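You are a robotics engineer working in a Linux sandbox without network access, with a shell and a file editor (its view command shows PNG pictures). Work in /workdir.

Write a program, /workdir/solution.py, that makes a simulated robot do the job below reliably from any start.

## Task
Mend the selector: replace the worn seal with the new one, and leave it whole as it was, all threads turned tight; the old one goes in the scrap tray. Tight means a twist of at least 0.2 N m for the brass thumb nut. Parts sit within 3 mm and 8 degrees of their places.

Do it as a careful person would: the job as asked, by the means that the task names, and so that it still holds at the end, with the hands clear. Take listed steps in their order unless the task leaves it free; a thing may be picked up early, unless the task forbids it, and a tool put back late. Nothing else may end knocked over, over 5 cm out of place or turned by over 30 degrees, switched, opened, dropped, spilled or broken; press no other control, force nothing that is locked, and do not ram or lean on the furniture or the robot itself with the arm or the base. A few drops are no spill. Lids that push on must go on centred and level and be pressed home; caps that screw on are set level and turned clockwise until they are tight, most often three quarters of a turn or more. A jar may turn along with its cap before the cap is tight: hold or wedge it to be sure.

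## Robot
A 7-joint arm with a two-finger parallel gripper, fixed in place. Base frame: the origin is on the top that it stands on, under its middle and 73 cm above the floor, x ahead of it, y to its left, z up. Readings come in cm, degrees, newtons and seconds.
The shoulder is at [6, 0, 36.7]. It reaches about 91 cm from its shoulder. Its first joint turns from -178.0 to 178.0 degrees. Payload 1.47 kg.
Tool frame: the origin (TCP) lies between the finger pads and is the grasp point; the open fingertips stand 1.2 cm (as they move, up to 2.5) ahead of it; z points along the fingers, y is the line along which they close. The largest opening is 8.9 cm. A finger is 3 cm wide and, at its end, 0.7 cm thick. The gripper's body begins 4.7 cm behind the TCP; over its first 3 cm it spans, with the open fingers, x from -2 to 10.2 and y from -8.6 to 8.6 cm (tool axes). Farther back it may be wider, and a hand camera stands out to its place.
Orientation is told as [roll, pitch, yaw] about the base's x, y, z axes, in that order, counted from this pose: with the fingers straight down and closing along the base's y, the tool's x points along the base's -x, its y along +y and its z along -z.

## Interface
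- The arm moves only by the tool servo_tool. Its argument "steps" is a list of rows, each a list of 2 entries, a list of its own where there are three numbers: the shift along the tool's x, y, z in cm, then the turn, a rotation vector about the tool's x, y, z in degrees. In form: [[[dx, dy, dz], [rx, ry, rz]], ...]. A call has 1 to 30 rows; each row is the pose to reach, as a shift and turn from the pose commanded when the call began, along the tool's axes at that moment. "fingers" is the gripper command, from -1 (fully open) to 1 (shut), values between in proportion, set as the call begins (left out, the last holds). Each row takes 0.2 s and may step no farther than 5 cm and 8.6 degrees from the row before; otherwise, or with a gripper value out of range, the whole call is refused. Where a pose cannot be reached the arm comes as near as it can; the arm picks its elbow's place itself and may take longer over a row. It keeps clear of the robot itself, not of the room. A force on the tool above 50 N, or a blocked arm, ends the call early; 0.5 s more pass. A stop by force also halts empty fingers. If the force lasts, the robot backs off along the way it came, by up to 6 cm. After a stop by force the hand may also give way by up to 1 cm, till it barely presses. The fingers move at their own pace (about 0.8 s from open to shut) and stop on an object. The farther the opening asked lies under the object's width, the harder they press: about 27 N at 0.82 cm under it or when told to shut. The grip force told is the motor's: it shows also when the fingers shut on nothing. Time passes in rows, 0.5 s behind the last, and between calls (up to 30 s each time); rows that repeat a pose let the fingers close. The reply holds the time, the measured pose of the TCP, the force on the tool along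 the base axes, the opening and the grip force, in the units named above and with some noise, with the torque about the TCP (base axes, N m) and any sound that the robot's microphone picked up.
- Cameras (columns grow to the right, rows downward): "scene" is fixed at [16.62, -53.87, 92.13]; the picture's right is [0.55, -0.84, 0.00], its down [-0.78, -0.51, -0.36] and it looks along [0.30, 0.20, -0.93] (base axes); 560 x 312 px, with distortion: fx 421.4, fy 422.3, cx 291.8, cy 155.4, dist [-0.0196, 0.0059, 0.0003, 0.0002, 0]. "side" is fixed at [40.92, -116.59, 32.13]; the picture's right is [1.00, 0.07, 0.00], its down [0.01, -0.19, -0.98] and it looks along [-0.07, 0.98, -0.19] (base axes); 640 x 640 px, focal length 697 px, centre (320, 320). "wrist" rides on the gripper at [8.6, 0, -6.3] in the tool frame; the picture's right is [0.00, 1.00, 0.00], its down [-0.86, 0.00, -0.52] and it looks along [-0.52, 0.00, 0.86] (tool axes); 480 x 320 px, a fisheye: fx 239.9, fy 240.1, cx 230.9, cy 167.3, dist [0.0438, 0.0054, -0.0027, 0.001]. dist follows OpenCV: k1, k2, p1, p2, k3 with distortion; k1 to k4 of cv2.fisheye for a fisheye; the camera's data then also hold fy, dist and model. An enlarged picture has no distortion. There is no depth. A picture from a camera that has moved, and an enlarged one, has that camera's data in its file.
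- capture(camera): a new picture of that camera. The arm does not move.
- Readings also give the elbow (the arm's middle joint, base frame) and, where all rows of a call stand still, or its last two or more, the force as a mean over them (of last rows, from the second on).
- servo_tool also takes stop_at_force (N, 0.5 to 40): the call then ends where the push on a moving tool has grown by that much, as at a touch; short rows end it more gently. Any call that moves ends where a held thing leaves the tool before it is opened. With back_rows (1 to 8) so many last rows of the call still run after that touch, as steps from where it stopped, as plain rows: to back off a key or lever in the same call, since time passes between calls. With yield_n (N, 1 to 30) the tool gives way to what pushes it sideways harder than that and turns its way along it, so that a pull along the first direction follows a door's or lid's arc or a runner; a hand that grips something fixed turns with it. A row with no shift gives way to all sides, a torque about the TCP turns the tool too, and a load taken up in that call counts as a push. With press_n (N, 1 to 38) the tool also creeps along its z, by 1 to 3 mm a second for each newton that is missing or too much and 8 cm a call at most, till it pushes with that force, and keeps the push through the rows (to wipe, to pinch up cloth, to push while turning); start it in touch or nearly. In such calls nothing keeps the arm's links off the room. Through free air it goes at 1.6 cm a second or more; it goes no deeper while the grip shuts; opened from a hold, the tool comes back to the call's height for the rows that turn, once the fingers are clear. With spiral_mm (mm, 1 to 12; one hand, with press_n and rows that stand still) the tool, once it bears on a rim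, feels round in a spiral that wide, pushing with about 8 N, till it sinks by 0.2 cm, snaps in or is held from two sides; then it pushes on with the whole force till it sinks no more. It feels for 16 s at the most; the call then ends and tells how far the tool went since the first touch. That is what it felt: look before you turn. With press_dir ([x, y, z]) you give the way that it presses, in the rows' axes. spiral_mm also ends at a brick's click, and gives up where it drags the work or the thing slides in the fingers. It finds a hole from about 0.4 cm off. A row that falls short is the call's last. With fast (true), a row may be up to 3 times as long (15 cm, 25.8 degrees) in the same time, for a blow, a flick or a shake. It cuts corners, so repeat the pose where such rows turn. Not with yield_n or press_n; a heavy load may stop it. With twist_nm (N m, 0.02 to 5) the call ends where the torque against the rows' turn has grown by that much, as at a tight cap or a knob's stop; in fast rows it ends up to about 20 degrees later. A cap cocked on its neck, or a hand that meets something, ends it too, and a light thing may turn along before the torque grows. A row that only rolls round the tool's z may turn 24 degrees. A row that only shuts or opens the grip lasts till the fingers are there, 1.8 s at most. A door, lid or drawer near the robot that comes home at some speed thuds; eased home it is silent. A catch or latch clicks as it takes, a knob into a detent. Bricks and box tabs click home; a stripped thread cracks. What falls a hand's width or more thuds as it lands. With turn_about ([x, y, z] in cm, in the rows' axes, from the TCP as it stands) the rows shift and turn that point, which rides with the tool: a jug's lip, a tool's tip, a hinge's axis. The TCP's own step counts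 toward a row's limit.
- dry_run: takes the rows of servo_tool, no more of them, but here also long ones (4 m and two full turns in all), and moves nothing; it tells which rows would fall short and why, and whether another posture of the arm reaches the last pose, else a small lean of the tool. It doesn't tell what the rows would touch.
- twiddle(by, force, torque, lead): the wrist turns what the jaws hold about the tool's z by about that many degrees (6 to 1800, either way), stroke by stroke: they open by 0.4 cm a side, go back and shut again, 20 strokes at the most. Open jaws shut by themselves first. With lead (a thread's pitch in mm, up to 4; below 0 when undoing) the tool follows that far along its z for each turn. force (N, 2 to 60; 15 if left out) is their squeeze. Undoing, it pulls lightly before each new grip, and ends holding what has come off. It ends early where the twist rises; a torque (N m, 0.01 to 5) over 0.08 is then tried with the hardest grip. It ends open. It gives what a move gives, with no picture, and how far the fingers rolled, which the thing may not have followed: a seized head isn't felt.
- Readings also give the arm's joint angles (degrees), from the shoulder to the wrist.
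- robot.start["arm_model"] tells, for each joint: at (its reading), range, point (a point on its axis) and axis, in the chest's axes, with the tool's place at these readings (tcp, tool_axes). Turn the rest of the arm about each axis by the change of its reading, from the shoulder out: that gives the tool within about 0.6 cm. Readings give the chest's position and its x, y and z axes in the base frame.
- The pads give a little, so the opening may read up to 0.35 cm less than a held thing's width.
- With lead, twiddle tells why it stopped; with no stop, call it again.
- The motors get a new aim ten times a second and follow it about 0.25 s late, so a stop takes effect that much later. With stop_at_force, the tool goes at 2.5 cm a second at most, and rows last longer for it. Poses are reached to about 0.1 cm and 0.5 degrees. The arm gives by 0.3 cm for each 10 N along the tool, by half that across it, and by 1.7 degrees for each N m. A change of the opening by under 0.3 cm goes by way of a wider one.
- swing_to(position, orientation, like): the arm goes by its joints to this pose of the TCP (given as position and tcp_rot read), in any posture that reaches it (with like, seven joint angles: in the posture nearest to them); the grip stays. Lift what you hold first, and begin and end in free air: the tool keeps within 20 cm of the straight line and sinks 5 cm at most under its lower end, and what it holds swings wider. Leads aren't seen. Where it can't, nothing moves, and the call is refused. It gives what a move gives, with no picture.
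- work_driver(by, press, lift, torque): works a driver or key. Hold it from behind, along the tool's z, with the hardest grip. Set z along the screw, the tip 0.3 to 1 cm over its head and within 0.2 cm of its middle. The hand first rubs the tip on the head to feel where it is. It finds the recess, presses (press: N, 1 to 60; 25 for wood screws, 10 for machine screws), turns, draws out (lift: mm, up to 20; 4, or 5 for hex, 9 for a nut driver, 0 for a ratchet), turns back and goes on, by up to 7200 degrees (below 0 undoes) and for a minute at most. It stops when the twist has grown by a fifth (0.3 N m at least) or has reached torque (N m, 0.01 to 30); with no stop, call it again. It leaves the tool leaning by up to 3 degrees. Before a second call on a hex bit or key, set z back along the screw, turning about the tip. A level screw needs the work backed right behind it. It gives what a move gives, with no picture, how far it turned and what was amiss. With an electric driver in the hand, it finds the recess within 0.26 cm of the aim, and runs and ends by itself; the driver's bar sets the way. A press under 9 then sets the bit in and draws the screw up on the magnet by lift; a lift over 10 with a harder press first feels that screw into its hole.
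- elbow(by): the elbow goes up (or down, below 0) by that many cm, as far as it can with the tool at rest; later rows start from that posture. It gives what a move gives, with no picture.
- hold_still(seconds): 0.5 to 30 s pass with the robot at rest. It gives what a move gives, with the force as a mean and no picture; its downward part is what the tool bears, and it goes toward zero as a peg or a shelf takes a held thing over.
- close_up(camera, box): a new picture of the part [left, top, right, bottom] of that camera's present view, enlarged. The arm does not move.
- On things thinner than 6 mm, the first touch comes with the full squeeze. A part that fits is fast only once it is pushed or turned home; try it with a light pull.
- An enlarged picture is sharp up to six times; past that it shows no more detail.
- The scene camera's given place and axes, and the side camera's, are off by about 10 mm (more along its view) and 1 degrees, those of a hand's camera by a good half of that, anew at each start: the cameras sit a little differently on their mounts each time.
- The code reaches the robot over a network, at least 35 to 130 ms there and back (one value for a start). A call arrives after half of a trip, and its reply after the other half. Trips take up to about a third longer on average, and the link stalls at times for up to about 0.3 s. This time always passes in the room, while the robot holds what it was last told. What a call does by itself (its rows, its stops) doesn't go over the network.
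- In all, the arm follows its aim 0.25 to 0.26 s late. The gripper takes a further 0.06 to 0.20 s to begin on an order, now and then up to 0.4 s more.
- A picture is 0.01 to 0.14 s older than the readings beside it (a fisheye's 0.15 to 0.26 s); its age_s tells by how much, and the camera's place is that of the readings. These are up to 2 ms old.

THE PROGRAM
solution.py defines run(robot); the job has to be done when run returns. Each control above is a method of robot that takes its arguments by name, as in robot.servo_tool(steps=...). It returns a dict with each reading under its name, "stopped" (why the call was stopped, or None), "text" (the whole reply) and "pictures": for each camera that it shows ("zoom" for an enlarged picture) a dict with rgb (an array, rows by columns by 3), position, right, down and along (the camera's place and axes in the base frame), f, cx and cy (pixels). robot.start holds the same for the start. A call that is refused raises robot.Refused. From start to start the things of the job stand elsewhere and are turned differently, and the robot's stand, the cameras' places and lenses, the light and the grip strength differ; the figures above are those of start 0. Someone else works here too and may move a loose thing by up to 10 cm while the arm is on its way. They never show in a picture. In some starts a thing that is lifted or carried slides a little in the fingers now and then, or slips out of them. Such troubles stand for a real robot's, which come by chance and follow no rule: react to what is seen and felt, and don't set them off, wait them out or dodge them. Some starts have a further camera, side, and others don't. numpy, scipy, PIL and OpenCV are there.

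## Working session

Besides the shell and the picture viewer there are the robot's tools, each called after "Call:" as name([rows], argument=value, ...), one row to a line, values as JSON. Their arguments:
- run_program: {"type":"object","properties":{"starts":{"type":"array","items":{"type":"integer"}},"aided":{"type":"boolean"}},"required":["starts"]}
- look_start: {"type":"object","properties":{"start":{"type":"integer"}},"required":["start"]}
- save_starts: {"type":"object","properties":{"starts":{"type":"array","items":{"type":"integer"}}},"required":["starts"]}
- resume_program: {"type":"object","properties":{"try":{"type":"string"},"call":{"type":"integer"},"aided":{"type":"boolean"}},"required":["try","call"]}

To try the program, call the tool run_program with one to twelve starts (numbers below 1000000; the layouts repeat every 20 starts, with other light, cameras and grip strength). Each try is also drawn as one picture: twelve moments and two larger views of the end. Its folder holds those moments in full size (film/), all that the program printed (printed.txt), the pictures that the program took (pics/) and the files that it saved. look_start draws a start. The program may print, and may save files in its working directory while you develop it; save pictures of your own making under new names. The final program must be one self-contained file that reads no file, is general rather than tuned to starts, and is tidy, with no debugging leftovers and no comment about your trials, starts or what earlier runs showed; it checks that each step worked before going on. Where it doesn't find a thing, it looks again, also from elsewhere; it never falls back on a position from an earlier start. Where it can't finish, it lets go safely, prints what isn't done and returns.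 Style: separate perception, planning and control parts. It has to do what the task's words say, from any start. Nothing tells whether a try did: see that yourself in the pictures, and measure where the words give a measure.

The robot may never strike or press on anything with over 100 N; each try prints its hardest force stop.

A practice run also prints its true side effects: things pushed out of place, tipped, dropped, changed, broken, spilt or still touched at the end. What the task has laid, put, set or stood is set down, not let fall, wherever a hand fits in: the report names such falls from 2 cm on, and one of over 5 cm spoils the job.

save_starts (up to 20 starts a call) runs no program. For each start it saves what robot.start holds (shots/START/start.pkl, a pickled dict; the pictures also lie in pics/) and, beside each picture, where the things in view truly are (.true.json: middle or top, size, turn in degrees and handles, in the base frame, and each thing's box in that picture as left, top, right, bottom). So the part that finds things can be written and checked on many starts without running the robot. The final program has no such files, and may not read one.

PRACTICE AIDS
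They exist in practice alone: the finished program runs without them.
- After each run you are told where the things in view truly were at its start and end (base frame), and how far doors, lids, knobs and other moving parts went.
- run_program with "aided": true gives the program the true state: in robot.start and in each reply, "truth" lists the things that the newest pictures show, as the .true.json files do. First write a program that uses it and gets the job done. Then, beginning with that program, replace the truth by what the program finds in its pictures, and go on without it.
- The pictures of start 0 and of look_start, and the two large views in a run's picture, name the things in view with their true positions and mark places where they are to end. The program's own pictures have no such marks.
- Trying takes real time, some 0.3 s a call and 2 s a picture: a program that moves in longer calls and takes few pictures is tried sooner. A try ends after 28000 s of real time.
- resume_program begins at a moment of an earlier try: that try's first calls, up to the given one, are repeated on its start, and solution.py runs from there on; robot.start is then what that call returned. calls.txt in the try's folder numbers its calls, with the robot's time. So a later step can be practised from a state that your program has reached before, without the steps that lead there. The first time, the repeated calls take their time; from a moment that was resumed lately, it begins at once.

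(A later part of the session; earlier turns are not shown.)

Call:
run_program(starts=[116,117,118,119,120,121,122,123,124,125,126,127])

```text
start 116: the program ran to its end; ended at 1062 s after 630 calls; force stops 0; side effects: none; picture: runs/078_start116/film.png
truly, at the start (base frame, cm): new seal middle [42.1, -34.0, 0.6], turned 145.0 degrees; stator head middle [44.9, -28.6, 8.0], turned -45.0 degrees; brass thumb nut middle [40.8, -24.5, 8.1], turned -45.0 degrees; brass thumb nut middle [49.0, -32.7, 8.1], turned -45.0 degrees; worn seal middle [44.9, -28.6, 5.9], turned -45.0 degrees; scrap tray top [57.4, -45.2, 0.4], turned -10.0 degrees; leaflet middle [59.5, -9.9, 13.3], turned -49.0 degrees; filter cartridge middle [27.2, 25.8, 3.5], turned -45.0 degrees; reagent tube middle [24.4, 23.0, 3.2], turned -45.0 degrees; filter cartridge middle [30.1, 28.6, 3.5], turned -45.0 degrees; reagent tube middle [21.6, 20.2, 3.2], turned -45.0 degrees
truly, at the end (base frame, cm): new seal middle [44.9, -28.7, 5.9], turned -45.0 degrees; stator head middle [44.9, -28.6, 8.0], turned -46.0 degrees; brass thumb nut middle [40.8, -24.5, 8.1], turned 73.0 degrees; brass thumb nut middle [49.0, -32.7, 8.0], turned 55.0 degrees; worn seal middle [57.5, -45.2, 1.0], turned -54.0 degrees; scrap tray top [57.4, -45.2, 0.4], turned -10.0 degrees; scrap tray middle [57.4, -45.2, 1.4], turned -10.0 degrees; leaflet middle [59.5, -9.9, 13.3], turned -49.0 degrees
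Trouble: the new seal is not held straight.

start 117: the program ran to its end; ended at 1031 s after 608 calls; force stops 0; side effects: none; picture: runs/078_start117/film.png
truly, at the start (base frame, cm): new seal middle [35.6, -17.9, 0.6], turned -78.0 degrees; stator head middle [44.9, -35.7, 8.0], turned -45.0 degrees; brass thumb nut middle [40.8, -31.6, 8.1], turned -45.0 degrees; brass thumb nut middle [49.0, -39.8, 8.1], turned -45.0 degrees; worn seal middle [44.9, -35.7, 5.9], turned -45.0 degrees; scrap tray top [58.4, -47.5, 0.4], turned -51.0 degrees; leaflet middle [69.3, -18.8, 13.3], turned -27.0 degrees; scrap tray middle [58.4, -47.5, 1.4], turned -51.0 degrees
truly, at the end (base frame, cm): new seal middle [44.9, -35.7, 5.9], turned -45.0 degrees; stator head middle [45.0, -35.8, 8.0], turned -46.0 degrees; brass thumb nut middle [40.8, -31.6, 8.1], turned 71.0 degrees; brass thumb nut middle [49.0, -39.8, 8.0], turned 54.0 degrees; worn seal middle [58.6, -47.5, 1.0], turned 0.0 degrees; scrap tray top [58.5, -47.6, 0.4], turned -51.0 degrees; scrap tray middle [58.5, -47.6, 1.4], turned -51.0 degrees; leaflet middle [69.3, -18.8, 13.3], turned -27.0 degrees

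start 118: the program ran to its end; ended at 1070 s after 625 calls; force stops 0; side effects: none; picture: runs/078_start118/film.png
truly, at the start (base frame, cm): new seal middle [38.9, -20.0, 0.6], turned -27.0 degrees; stator head middle [41.4, -32.2, 8.0], turned -45.0 degrees; brass thumb nut middle [37.3, -28.1, 8.1], turned -45.0 degrees; brass thumb nut middle [45.5, -36.3, 8.1], turned -45.0 degrees; scrap tray top [52.2, -30.6, 0.4], turned 134.0 degrees; leaflet middle [66.4, -20.7, 13.3], turned -43.0 degrees; scrap tray middle [52.2, -30.6, 1.4], turned 134.0 degrees
truly, at the end (base frame, cm): new seal middle [41.4, -32.2, 5.9], turned -46.0 degrees; stator head middle [41.4, -32.2, 8.0], turned -45.0 degrees; brass thumb nut middle [37.3, -28.1, 8.1], turned 83.0 degrees; brass thumb nut middle [45.5, -36.3, 8.0], turned 56.0 degrees; worn seal middle [52.2, -30.7, 1.0], turned -97.0 degrees; scrap tray top [52.2, -30.6, 0.4], turned 134.0 degrees; scrap tray middle [52.2, -30.6, 1.4], turned 134.0 degrees; leaflet middle [66.4, -20.7, 13.3], turned -43.0 degrees

start 119: the program ran to its end; ended at 1028 s after 593 calls; force stops 0; side effects: none; picture: runs/078_start119/film.png
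truly, at the start (base frame, cm): new seal middle [34.4, -23.8, 0.6], turned -85.0 degrees; stator head middle [48.4, -32.2, 8.0], turned -45.0 degrees; brass thumb nut middle [44.3, -28.1, 8.1], turned -45.0 degrees; brass thumb nut middle [52.5, -36.3, 8.1], turned -45.0 degrees; worn seal middle [48.4, -32.2, 5.9], turned -45.0 degrees; scrap tray top [56.5, -26.2, 0.4], turned -141.0 degrees; reagent tube middle [27.9, 19.4, 3.2], turned -45.0 degrees; filter cartridge middle [30.8, 22.3, 3.5], turned -45.0 degrees; filter cartridge middle [33.6, 25.1, 3.5], turned -45.0 degrees; reagent tube middle [25.1, 16.6, 3.2], turned -45.0 degrees; pipette tip middle [22.3, 13.8, 3.0], turned -45.0 degrees; pipette tip middle [19.4, 11.0, 3.0], turned -45.0 degrees; leaflet middle [74.1, -12.1, 13.3], turned -31.0 degrees; tip module middle [26.9, 30.3, 2.1], turned -52.0 degrees; filter module middle [20.2, 23.2, 2.1], turned -42.0 degrees
truly, at the end (base frame, cm): new seal middle [48.4, -32.2, 5.9], turned -45.0 degrees; stator head middle [48.4, -32.2, 8.0], turned -45.0 degrees; brass thumb nut middle [44.3, -28.1, 8.1], turned 80.0 degrees; brass thumb nut middle [52.5, -36.3, 8.1], turned 76.0 degrees; worn seal middle [56.5, -26.2, 1.0], turned -25.0 degrees; scrap tray top [56.5, -26.2, 0.4], turned -141.0 degrees; scrap tray middle [56.5, -26.2, 1.4], turned -141.0 degrees; leaflet middle [74.1, -12.1, 13.3], turned -31.0 degrees

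start 120: the program ran to its end; ended at 1088 s after 651 calls; force stops 0; side effects: none; picture: runs/078_start120/film.png
truly, at the start (base frame, cm): new seal middle [27.9, -24.9, 0.6], turned 105.0 degrees; stator head middle [44.9, -35.7, 8.0], turned -45.0 degrees; brass thumb nut middle [40.8, -31.6, 8.1], turned -45.0 degrees; brass thumb nut middle [49.0, -39.8, 8.1], turned -45.0 degrees; worn seal middle [44.9, -35.7, 5.9], turned -45.0 degrees; scrap tray top [53.5, -49.3, 0.4], turned -7.0 degrees
truly, at the end (base frame, cm): new seal middle [44.9, -35.7, 5.9], turned 135.0 degrees; stator head middle [44.9, -35.8, 8.0], turned -45.0 degrees; brass thumb nut middle [40.8, -31.6, 8.1], turned 92.0 degrees; brass thumb nut middle [49.0, -39.8, 8.0], turned 76.0 degrees; worn seal middle [53.6, -49.4, 1.0], turned -63.0 degrees; scrap tray top [53.5, -49.3, 0.4], turned -7.0 degrees; scrap tray middle [53.5, -49.3, 1.4], turned -7.0 degrees; leaflet middle [64.4, -20.2, 13.3], turned -55.0 degrees
Trouble: the fingers missed the far nut.

start 121: the program ran to its end; ended at 1042 s after 618 calls; force stops 0; side effects: none; picture: runs/078_start121/film.png
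truly, at the start (base frame, cm): new seal middle [41.0, 7.1, 0.6], turned -133.0 degrees; stator head middle [67.0, 6.5, 8.0], turned 0.0 degrees; brass thumb nut middle [61.2, 6.5, 8.1], turned 0.0 degrees; brass thumb nut middle [72.8, 6.5, 8.1], turned 0.0 degrees; worn seal middle [67.0, 6.5, 5.9], turned 0.0 degrees; scrap tray top [87.3, 9.0, 0.4], turned -17.0 degrees
truly, at the end (base frame, cm): new seal middle [67.0, 6.5, 5.9], turned 179.0 degrees; stator head middle [67.0, 6.4, 8.0], turned 0.0 degrees; brass thumb nut middle [61.2, 6.5, 8.1], turned 133.0 degrees; brass thumb nut middle [72.8, 6.5, 8.0], turned 99.0 degrees; worn seal middle [87.6, 9.2, 1.0], turned 25.0 degrees; scrap tray top [87.2, 9.3, 0.4], turned -18.0 degrees; scrap tray middle [87.2, 9.3, 1.4], turned -18.0 degrees; leaflet middle [57.4, 32.0, 13.3], turned -6.0 degrees

start 122: the program ran to its end; ended at 1010 s after 601 calls; force stops 0; side effects: none; picture: runs/078_start122/film.png
truly, at the start (base frame, cm): new seal middle [39.9, -16.3, 0.6], turned -136.0 degrees; stator head middle [41.4, -32.2, 8.0], turned -45.0 degrees; brass thumb nut middle [37.3, -28.1, 8.1], turned -45.0 degrees; brass thumb nut middle [45.5, -36.3, 8.1], turned -45.0 degrees; scrap tray top [57.5, -37.2, 0.4], turned -48.0 degrees
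truly, at the end (base frame, cm): new seal middle [41.4, -32.2, 5.9], turned 135.0 degrees; stator head middle [41.3, -32.2, 8.0], turned -45.0 degrees; brass thumb nut middle [37.3, -28.1, 8.1], turned 56.0 degrees; brass thumb nut middle [45.5, -36.3, 8.0], turned 87.0 degrees; worn seal middle [57.7, -37.2, 1.0], turned -8.0 degrees; scrap tray top [57.5, -37.2, 0.4], turned -48.0 degrees; scrap tray middle [57.5, -37.2, 1.4], turned -48.0 degrees; leaflet middle [65.7, -17.1, 13.3], turned -47.0 degrees

start 123: the program ran to its end; ended at 1096 s after 645 calls; force stops 0; side effects: none; picture: runs/078_start123/film.png
truly, at the start (base frame, cm): new seal middle [32.5, -45.2, 0.6], turned 151.0 degrees; stator head middle [48.4, -39.2, 8.0], turned -45.0 degrees; brass thumb nut middle [44.3, -35.1, 8.1], turned -45.0 degrees; brass thumb nut middle [52.5, -43.3, 8.1], turned -45.0 degrees; worn seal middle [48.4, -39.2, 5.9], turned -45.0 degrees; scrap tray top [55.3, -59.5, 0.4], turned -78.0 degrees
truly, at the end (base frame, cm): new seal middle [48.4, -39.3, 5.9], turned 135.0 degrees; stator head middle [48.4, -39.3, 8.0], turned -45.0 degrees; brass thumb nut middle [44.3, -35.1, 8.1], turned 87.0 degrees; brass thumb nut middle [52.5, -43.3, 8.1], turned 131.0 degrees; worn seal middle [55.5, -59.8, 1.0], turned -39.0 degrees; scrap tray top [55.4, -59.5, 0.4], turned -78.0 degrees; scrap tray middle [55.4, -59.5, 1.4], turned -78.0 degrees; leaflet middle [68.4, -16.3, 13.3], turned -41.0 degrees
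Trouble: the far nut slipped out of the fingers.
Trouble: the far nut slipped out of the fingers.

start 124: the program ran to its end; ended at 1113 s after 643 calls; force stops 0; side effects: none; picture: runs/078_start124/film.png
truly, at the start (base frame, cm): new seal middle [47.7, -28.4, 0.6], turned -164.0 degrees; stator head middle [44.9, -35.7, 8.0], turned -45.0 degrees; brass thumb nut middle [40.8, -31.6, 8.1], turned -45.0 degrees; brass thumb nut middle [49.0, -39.8, 8.1], turned -45.0 degrees; worn seal middle [44.9, -35.7, 5.9], turned -45.0 degrees; scrap tray top [55.8, -47.8, 0.4], turned 47.0 degrees; leaflet middle [55.3, -11.0, 13.3], turned -36.0 degrees; scrap tray middle [55.8, -47.8, 1.4], turned 47.0 degrees
truly, at the end (base frame, cm): new seal middle [44.9, -35.7, 5.9], turned -45.0 degrees; stator head middle [44.9, -35.7, 8.0], turned -46.0 degrees; brass thumb nut middle [40.8, -31.6, 8.1], turned 81.0 degrees; brass thumb nut middle [49.0, -39.8, 8.0], turned 56.0 degrees; worn seal middle [55.8, -47.9, 1.0], turned -47.0 degrees; scrap tray top [55.8, -47.9, 0.4], turned 47.0 degrees; scrap tray middle [55.8, -47.9, 1.4], turned 47.0 degrees; leaflet middle [55.3, -11.0, 13.3], turned -36.0 degrees
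Trouble: the near nut slipped out of the fingers.

start 125: the program ran to its end; ended at 1062 s after 617 calls; force stops 0; side effects: none; picture: runs/078_start125/film.png
truly, at the start (base frame, cm): new seal middle [42.5, -25.0, 0.6], turned 174.0 degrees; stator head middle [52.0, -35.7, 8.0], turned -45.0 degrees; brass thumb nut middle [47.9, -31.6, 8.1], turned -45.0 degrees; brass thumb nut middle [56.1, -39.8, 8.1], turned -45.0 degrees; worn seal middle [52.0, -35.7, 5.9], turned -45.0 degrees; scrap tray top [66.5, -54.1, 0.4], turned -41.0 degrees; leaflet middle [69.4, -12.8, 13.3], turned -39.0 degrees; pipette tip middle [25.8, 10.3, 3.0], turned -45.0 degrees; reagent tube middle [28.6, 13.1, 3.2], turned -45.0 degrees; pipette tip middle [23.0, 7.4, 3.0], turned -45.0 degrees; reagent tube middle [31.5, 15.9, 3.2], turned -45.0 degrees; filter cartridge middle [34.3, 18.7, 3.5], turned -45.0 degrees; filter cartridge middle [37.1, 21.6, 3.5], turned -45.0 degrees
truly, at the end (base frame, cm): new seal middle [52.0, -35.7, 5.9], turned 135.0 degrees; stator head middle [52.0, -35.8, 8.0], turned -45.0 degrees; brass thumb nut middle [47.9, -31.6, 8.1], turned 92.0 degrees; brass thumb nut middle [56.1, -39.8, 8.0], turned 55.0 degrees; worn seal middle [64.7, -52.7, 1.0], turned -39.0 degrees; scrap tray top [66.5, -54.1, 0.4], turned -41.0 degrees; scrap tray middle [66.5, -54.1, 1.4], turned -41.0 degrees; leaflet middle [69.4, -12.8, 13.3], turned -39.0 degrees

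start 126: the program ran to its end; ended at 1139 s after 656 calls; force stops 0; side effects: none; picture: runs/078_start126/film.png
truly, at the start (base frame, cm): new seal middle [24.9, -21.8, 0.6], turned 58.0 degrees; stator head middle [41.4, -25.1, 8.0], turned -45.0 degrees; brass thumb nut middle [37.3, -21.0, 8.1], turned -45.0 degrees; brass thumb nut middle [45.5, -29.2, 8.1], turned -45.0 degrees; worn seal middle [41.4, -25.1, 5.9], turned -45.0 degrees; scrap tray top [58.7, -36.2, 0.4], turned -55.0 degrees; leaflet middle [56.7, -8.3, 13.3], turned -48.0 degrees; reagent tube middle [20.9, 26.5, 3.2], turned -45.0 degrees; reagent tube middle [18.0, 23.7, 3.2], turned -45.0 degrees; pipette tip middle [15.2, 20.9, 3.0], turned -45.0 degrees; filter cartridge middle [23.7, 29.3, 3.5], turned -45.0 degrees; pipette tip middle [12.4, 18.0, 3.0], turned -45.0 degrees; filter cartridge middle [26.5, 32.2, 3.5], turned -45.0 degrees
truly, at the end (base frame, cm): new seal middle [41.4, -25.1, 5.9], turned 135.0 degrees; stator head middle [41.4, -25.1, 8.0], turned -45.0 degrees; brass thumb nut middle [37.3, -21.0, 8.1], turned 41.0 degrees; brass thumb nut middle [45.5, -29.2, 8.1], turned 65.0 degrees; worn seal middle [58.7, -36.2, 1.0], turned -4.0 degrees; scrap tray top [58.7, -36.2, 0.4], turned -55.0 degrees; scrap tray middle [58.7, -36.2, 1.4], turned -55.0 degrees; leaflet middle [56.7, -8.3, 13.3], turned -48.0 degrees

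start 127: the program ran to its end; ended at 1153 s after 688 calls; force stops 0; side effects: none; picture: runs/078_start127/film.png
truly, at the start (base frame, cm): new seal middle [27.3, -27.9, 0.6], turned -76.0 degrees; stator head middle [52.0, -35.7, 8.0], turned -45.0 degrees; brass thumb nut middle [47.9, -31.6, 8.1], turned -45.0 degrees; brass thumb nut middle [56.1, -39.8, 8.1], turned -45.0 degrees; worn seal middle [52.0, -35.7, 5.9], turned -45.0 degrees; scrap tray top [65.1, -56.7, 0.4], turned -62.0 degrees; leaflet middle [73.1, -22.2, 13.3], turned -34.0 degrees
truly, at the end (base frame, cm): new seal middle [52.0, -35.7, 5.9], turned -45.0 degrees; stator head middle [52.0, -35.8, 8.0], turned -45.0 degrees; brass thumb nut middle [47.9, -31.6, 8.1], turned 76.0 degrees; brass thumb nut middle [56.1, -39.8, 8.1], turned 65.0 degrees; worn seal middle [64.9, -56.7, 1.0], turned -26.0 degrees; scrap tray top [65.1, -56.8, 0.4], turned -62.0 degrees; scrap tray middle [65.1, -56.8, 1.4], turned -62.0 degrees; leaflet middle [73.1, -22.2, 13.3], turned -34.0 degrees
Trouble: the new seal slipped out of the fingers.
```

```bash
cd /workdir && cp solution.py v/good_bddc03ac.py && cp -r src v/src_bddc03ac && ls runs/078_start127 && tail -32 runs/078_start127/calls.txt | cut -c1-260; grep -n "def tighten" -A48 solution.py; grep -n "TIGHT\|PROOF" solution.py; cat depth.py | head -30
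```

```text
calls.txt
film
film.png
pics
printed.txt
solution.py
657 1099.3 s servo_tool
658 1100.7 s servo_tool
659 1102.8 s servo_tool
660 1104.3 s hold_still
661 1107.9 s servo_tool
662 1109.0 s servo_tool
663 1112.2 s servo_tool
664 1113.3 s servo_tool
665 1116.5 s servo_tool
666 1117.6 s servo_tool
667 1120.8 s servo_tool
668 1121.9 s servo_tool
669 1125.1 s servo_tool
670 1126.4 s servo_tool
671 1127.6 s servo_tool
672 1128.5 s servo_tool
673 1129.9 s servo_tool
674 1131.4 s hold_still
675 1131.5 s capture
676 1137.8 s servo_tool
677 1139.4 s hold_still
678 1139.4 s close_up
679 1139.6 s capture
680 1141.6 s servo_tool
681 1142.9 s servo_tool
682 1144.5 s hold_still
683 1144.5 s close_up
684 1146.5 s servo_tool
685 1148.0 s hold_still
686 1148.1 s close_up
687 1149.0 s servo_tool
688 1152.5 s servo_tool
1685:    def tighten(self, nut, stud):
1686-        """Turns the nut till the fingers slip on it; tells whether it then bore a proof torque."""
1687-        arm = self.arm
1688-
1689-        def roll_back():
1690-            arm.open(2 * NUT_RADIUS + JAW_PLAY)
1691-            arm.screw(self.reach.spin(arm.aim) - self.STROKE / 2, pitch=0)
1692-
1693-        self._over_nut(nut, stud, self.STROKE / 2)
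1694-        for torque in PROOF_TORQUES:
1695-            for _ in range(2):      # brisk strokes knock on the knurls, and so turn harder than a steady twist
1696-                self._grip_nut(nut)
1697-                arm.screw(self.STROKE, pitch=0)
1698-                roll_back()
1699-            tight = arm.twist(torque)
1700-            roll_back()
1701-            if tight:
1702-                break
1703-        self.rise(3.5)
1704-        return tight
1705-
1706-
1707-class Job:
1708-    """The steps of the repair in their order; each is repeated till it is seen to be done."""
1709-    TRIES = 24
1710-
1711-    def __init__(self, robot):
1712-        reach = Reach(robot.start)
1713-        self.refused = robot.Refused
1714-        self.arm = Arm(robot, reach)
1715-        self.scout = Scout(self.arm, Eyes(robot, self.arm), reach)
1716-        self.world = self.handler = None
1717-        self.nuts = [Nut("near nut"), Nut("far nut")]
1718-        self.stator, self.tray = Stator("stator head"), Tray("scrap tray")
1719-        self.worn, self.new = WornSeal("worn seal"), NewSeal("new seal")
1720-
1721-    def steps(self):
1722-        return [("find the valve", lambda: self.persist(None, self.find_valve)),
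1723-                ("find the new seal and the tray", lambda: self.persist(None, self.find_loose_things)),
1724-                ("take the near nut off", lambda: self.take_off_nut(0)),
1725-                ("take the far nut off", lambda: self.take_off_nut(1)),
1726-                ("lift the stator head off", self.take_off_stator),
1727-                ("put the worn seal in the scrap tray", self.scrap_worn_seal),
1728-                ("fit the new seal", self.fit_new_seal),
1729-                ("put the stator head back", self.fit_stator),
1730-                ("screw the near nut on", lambda: self.fit_nut(0, slack=PLATE_ROCK)),
1731-                ("screw the far nut on", lambda: self.fit_nut(1, slack=0)),
1732-                ("tighten both nuts", self.tighten_nuts),
1733-                ("see that the worn seal is still in the tray", self.check_tray)]
--
1867:    def tighten_nuts(self):
1868-        """Tightens the nuts by turns, so that the plate stays level, till each has twice proved tight."""
1869-        proofs = [0, 0]
1870-
1871-        def attempt():
1872-            for index in (1, 0):
1873-                if proofs[index] < 2:
1874-                    proofs[index] += self.handler.tighten(self.nuts[index], self.world.studs[index])
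1875-            return min(proofs) == 2
1876-
1877-        self.persist(None, attempt)
1878-
1879-    def withdraw(self):
1880-        """Sets down what is still held and takes the hand clear."""
1881-        try:
1882-            if self.arm.grip:
1883-                self.handler.park()
1884-        except Trouble:
1885-            if self.arm.grip:
1886-                self.arm.feel(self.arm.aim.at_height(2.0))
1887-        self.arm.open(self.arm.opening + JAW_PLAY)
1888-        self.arm.feel(self.arm.aim.at_height(max(self.arm.aim.p[2], 20.0)), force=10.0, step=0.5)
1889-
1890-
1891-def run(robot):
1892-    job = Job(robot)
1893-    steps = job.steps()
1894-    try:
1895-        while steps:
1896-            steps[0][1]()
1897-            steps.pop(0)
1898-    except (Trouble, robot.Refused) as trouble:
1899-        print(f"Stopped: {trouble}. Not done: {'; '.join(name for name, _ in steps)}.")
1900-    job.withdraw()
26:PROOF_TORQUES = (0.25, 0.23, 0.21, 0.2, 0.2)    # N m; a weak grip slips at the higher ones
1694:        for torque in PROOF_TORQUES:
import sys,glob,numpy as np,cv2,json,re
from scipy import ndimage
def brass(im):
    h,s,v=cv2.split(cv2.cvtColor(cv2.GaussianBlur(im,(0,0),1.5).astype(np.float32),cv2.COLOR_BGR2HSV))
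    m=(h>27)&(h<60)&(s>0.62); l,n=ndimage.label(ndimage.binary_opening(m,iterations=3))
    c=[(np.hypot(*(np.array(ndimage.center_of_mass(l==k))-320)),k) for k in range(1,n+1) if (l==k).sum()>2500]
    return ndimage.find_objects((l==min(c)[1]).astype(int))[0]
for run in sys.argv[1:]:
    out=[]
    for i in (0,1):
        try:
            fs=sorted(glob.glob(f'runs/{run}/nut{i}_*.png'),key=lambda f:int(f.split('_')[-1][:-4])); a,b=[cv2.imread(f) for f in fs]
            ys,xs=brass(a); w=xs.stop-xs.start; sc=w/2.5
            g=lambda im:cv2.GaussianBlur(im.astype(np.float32).mean(2),(0,0),1.2)
            x0,x1,y0,y1=xs.start+int(.27*w),xs.start+int(.73*w),ys.start+int(.04*w),ys.start+int(.33*w)
            W=np.array([[1,0,x0],[0,1,y0]],np.float32); cc,W=cv2.findTransformECC(g(a)[y0:y1,x0:x1],g(b),W,cv2.MOTION_TRANSLATION,(3,200,1e-7))
            out.append('%d (%.2f, %d px/cm)'%((W[1,2]-y0)/sc/.96*3600,cc,sc))
        except Exception as e: out.append('?')
    L=open(f'runs/{run}/log.txt').read()
    tw=re.findall(r"'fingers': 1.0, 'twist_nm': ([\d.]+).*j7 [-\d.]+ (.{0,25})",L); F=re.findall(r"'fingers': 1.0.*gap [\d.]+ ([\d.]+)",L)
    print(run,'depth',out,'grip',F[0] if F else '',' '.join(t+('*' if 'the' in s else '') for t,s in tw))
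```

View /workdir/runs/078_start127/film.png

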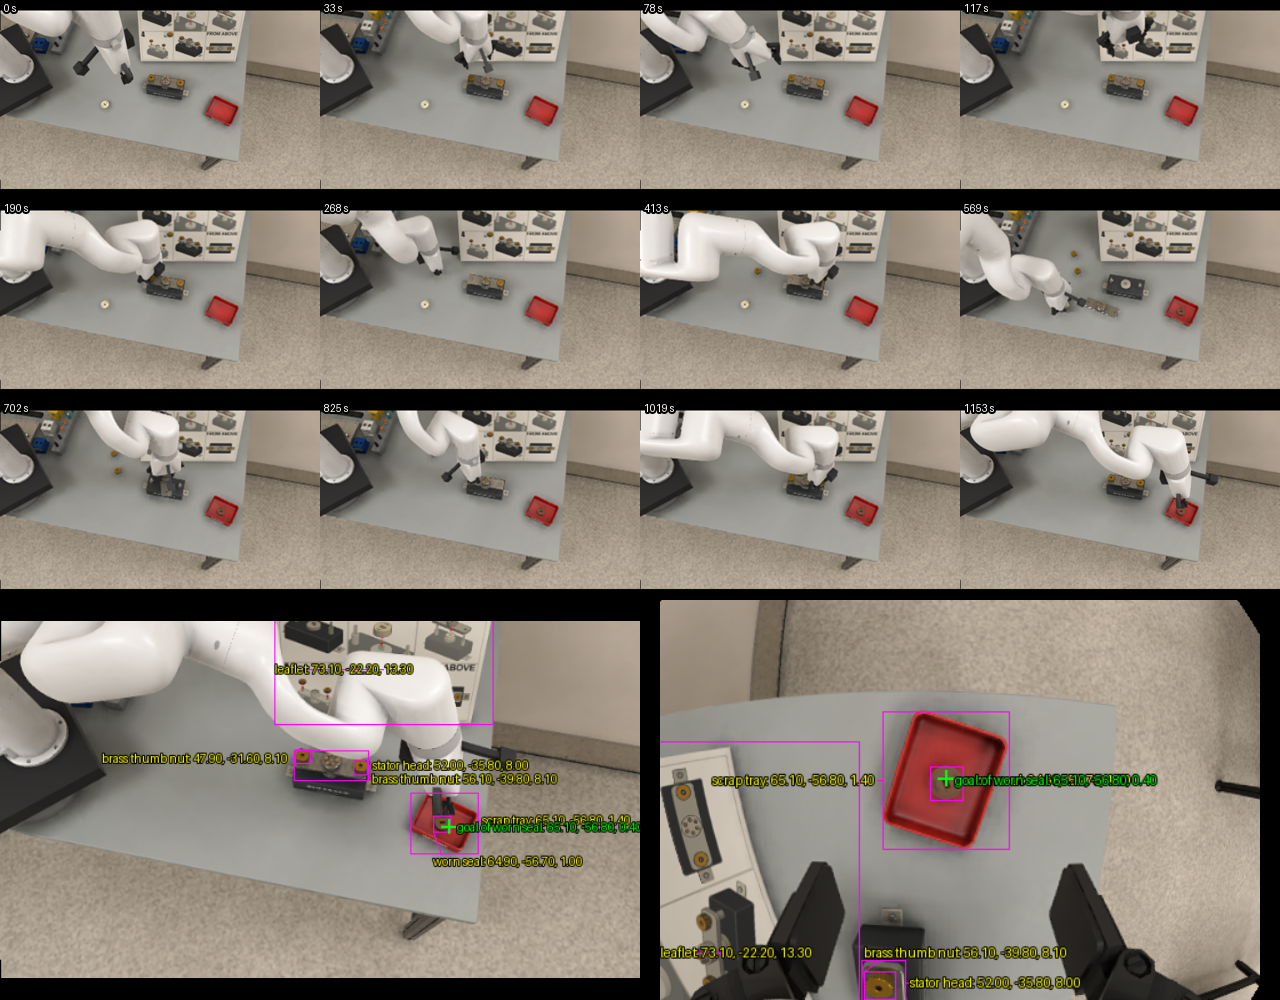

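View /workdir/runs/078_start125/film.png

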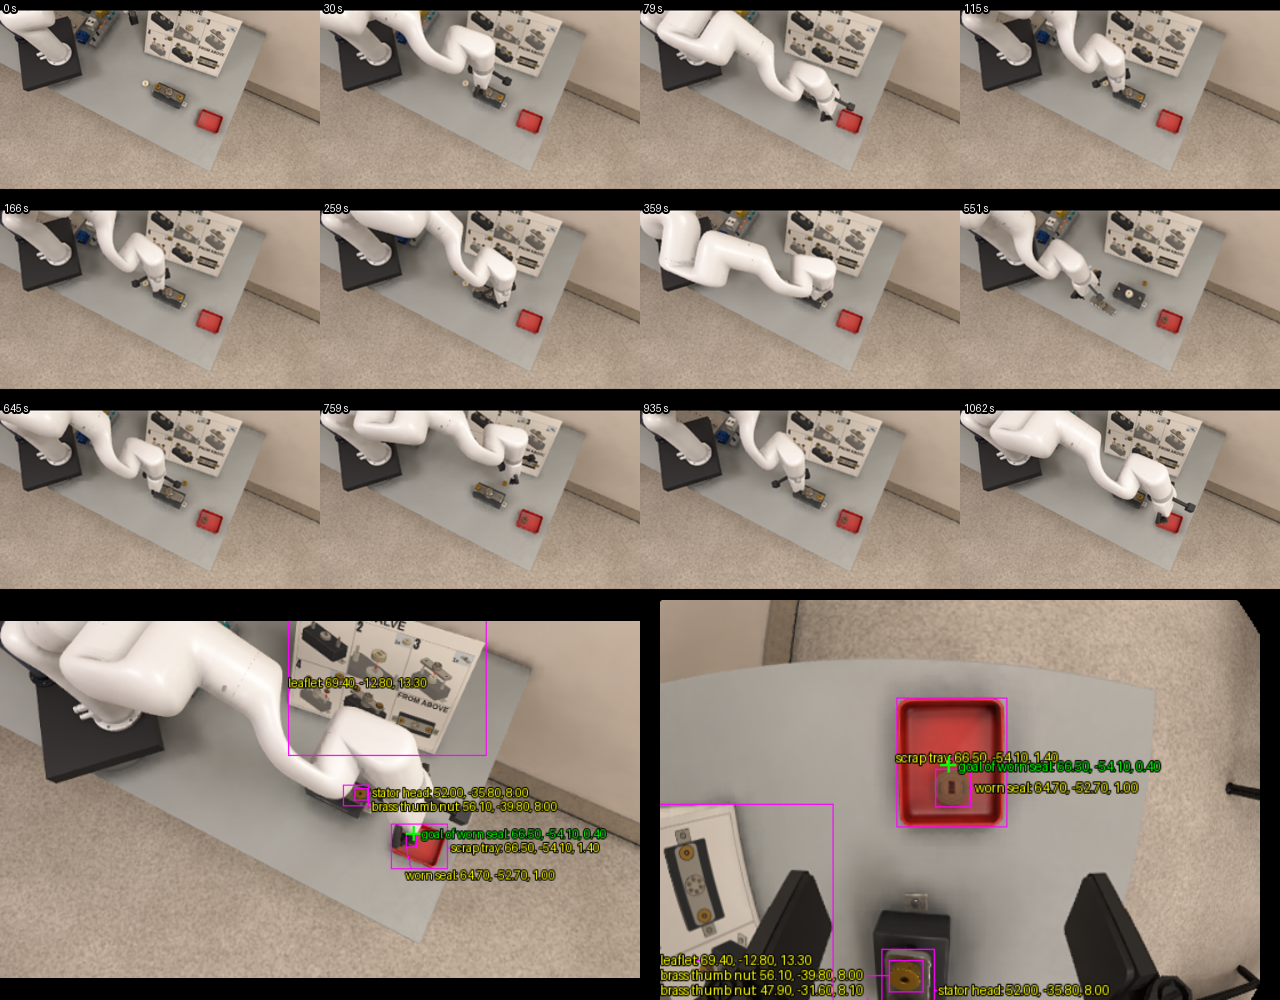

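```bash
cd /workdir && cmp solution.py runs/078_start127/solution.py && echo same; grep -c Stopped runs/078_*/printed.txt; grep -n "open(\"\|open('\|imwrite\|imread\|pickle\|truth\|np.load\|np.save" solution.py; grep -n "print(" solution.py; sed -n 1,30p solution.py
```

```text
same
runs/078_start116/printed.txt:0
runs/078_start117/printed.txt:0
runs/078_start118/printed.txt:0
runs/078_start119/printed.txt:0
runs/078_start120/printed.txt:0
runs/078_start121/printed.txt:0
runs/078_start122/printed.txt:0
runs/078_start123/printed.txt:0
runs/078_start124/printed.txt:0
runs/078_start125/printed.txt:0
runs/078_start126/printed.txt:0
runs/078_start127/printed.txt:0
1761:                print(f"Trouble: {error}.")
1899:        print(f"Stopped: {trouble}. Not done: {'; '.join(name for name, _ in steps)}.")
"""Replace the worn seal of the selector valve.

The program has four parts: perception (pictures to poses), planning (poses to
grasps, places and paths), control (moves of the arm) and the job, which runs
the steps and checks each one. Lengths are in cm, angles in degrees.
"""
from dataclasses import dataclass
from itertools import combinations, islice, product

import cv2
import numpy as np
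from scipy import ndimage
from scipy.optimize import least_squares
from scipy.spatial.transform import Rotation

# ============================================================================
# Sizes of the things. A part's frame is in the middle of its underside.
# ============================================================================

BODY_SIZE, FOOT_SIZE = (15.0, 7.4, 4.5), (20.4, 2.4, 0.6)
STUD_X, STUD_TOP, STUD_WIDTH, POST_WIDTH = 5.8, 8.35, 0.6, 1.4
ROTOR_WIDTH, ROTOR_TOP, KEY_TOP = 4.0, 5.3, 6.1
PLATE_SEAT, NUT_SEAT = 6.5, 7.3
THREAD_PITCH, THREAD_LENGTH = 0.1, 0.62
PLATE_ROCK = 95.0          # how much farther a nut turns while the plate's other end is free to rise
PROOF_TORQUES = (0.25, 0.23, 0.21, 0.2, 0.2)    # N m; a weak grip slips at the higher ones

NUT_RADIUS, NUT_HEIGHT = 1.26, 1.55
COLLAR_RADIUS, COLLAR_HEIGHT = 0.75, 0.5
SEAL_RADIUS, SEAL_HEIGHT = 1.6, 1.2
```

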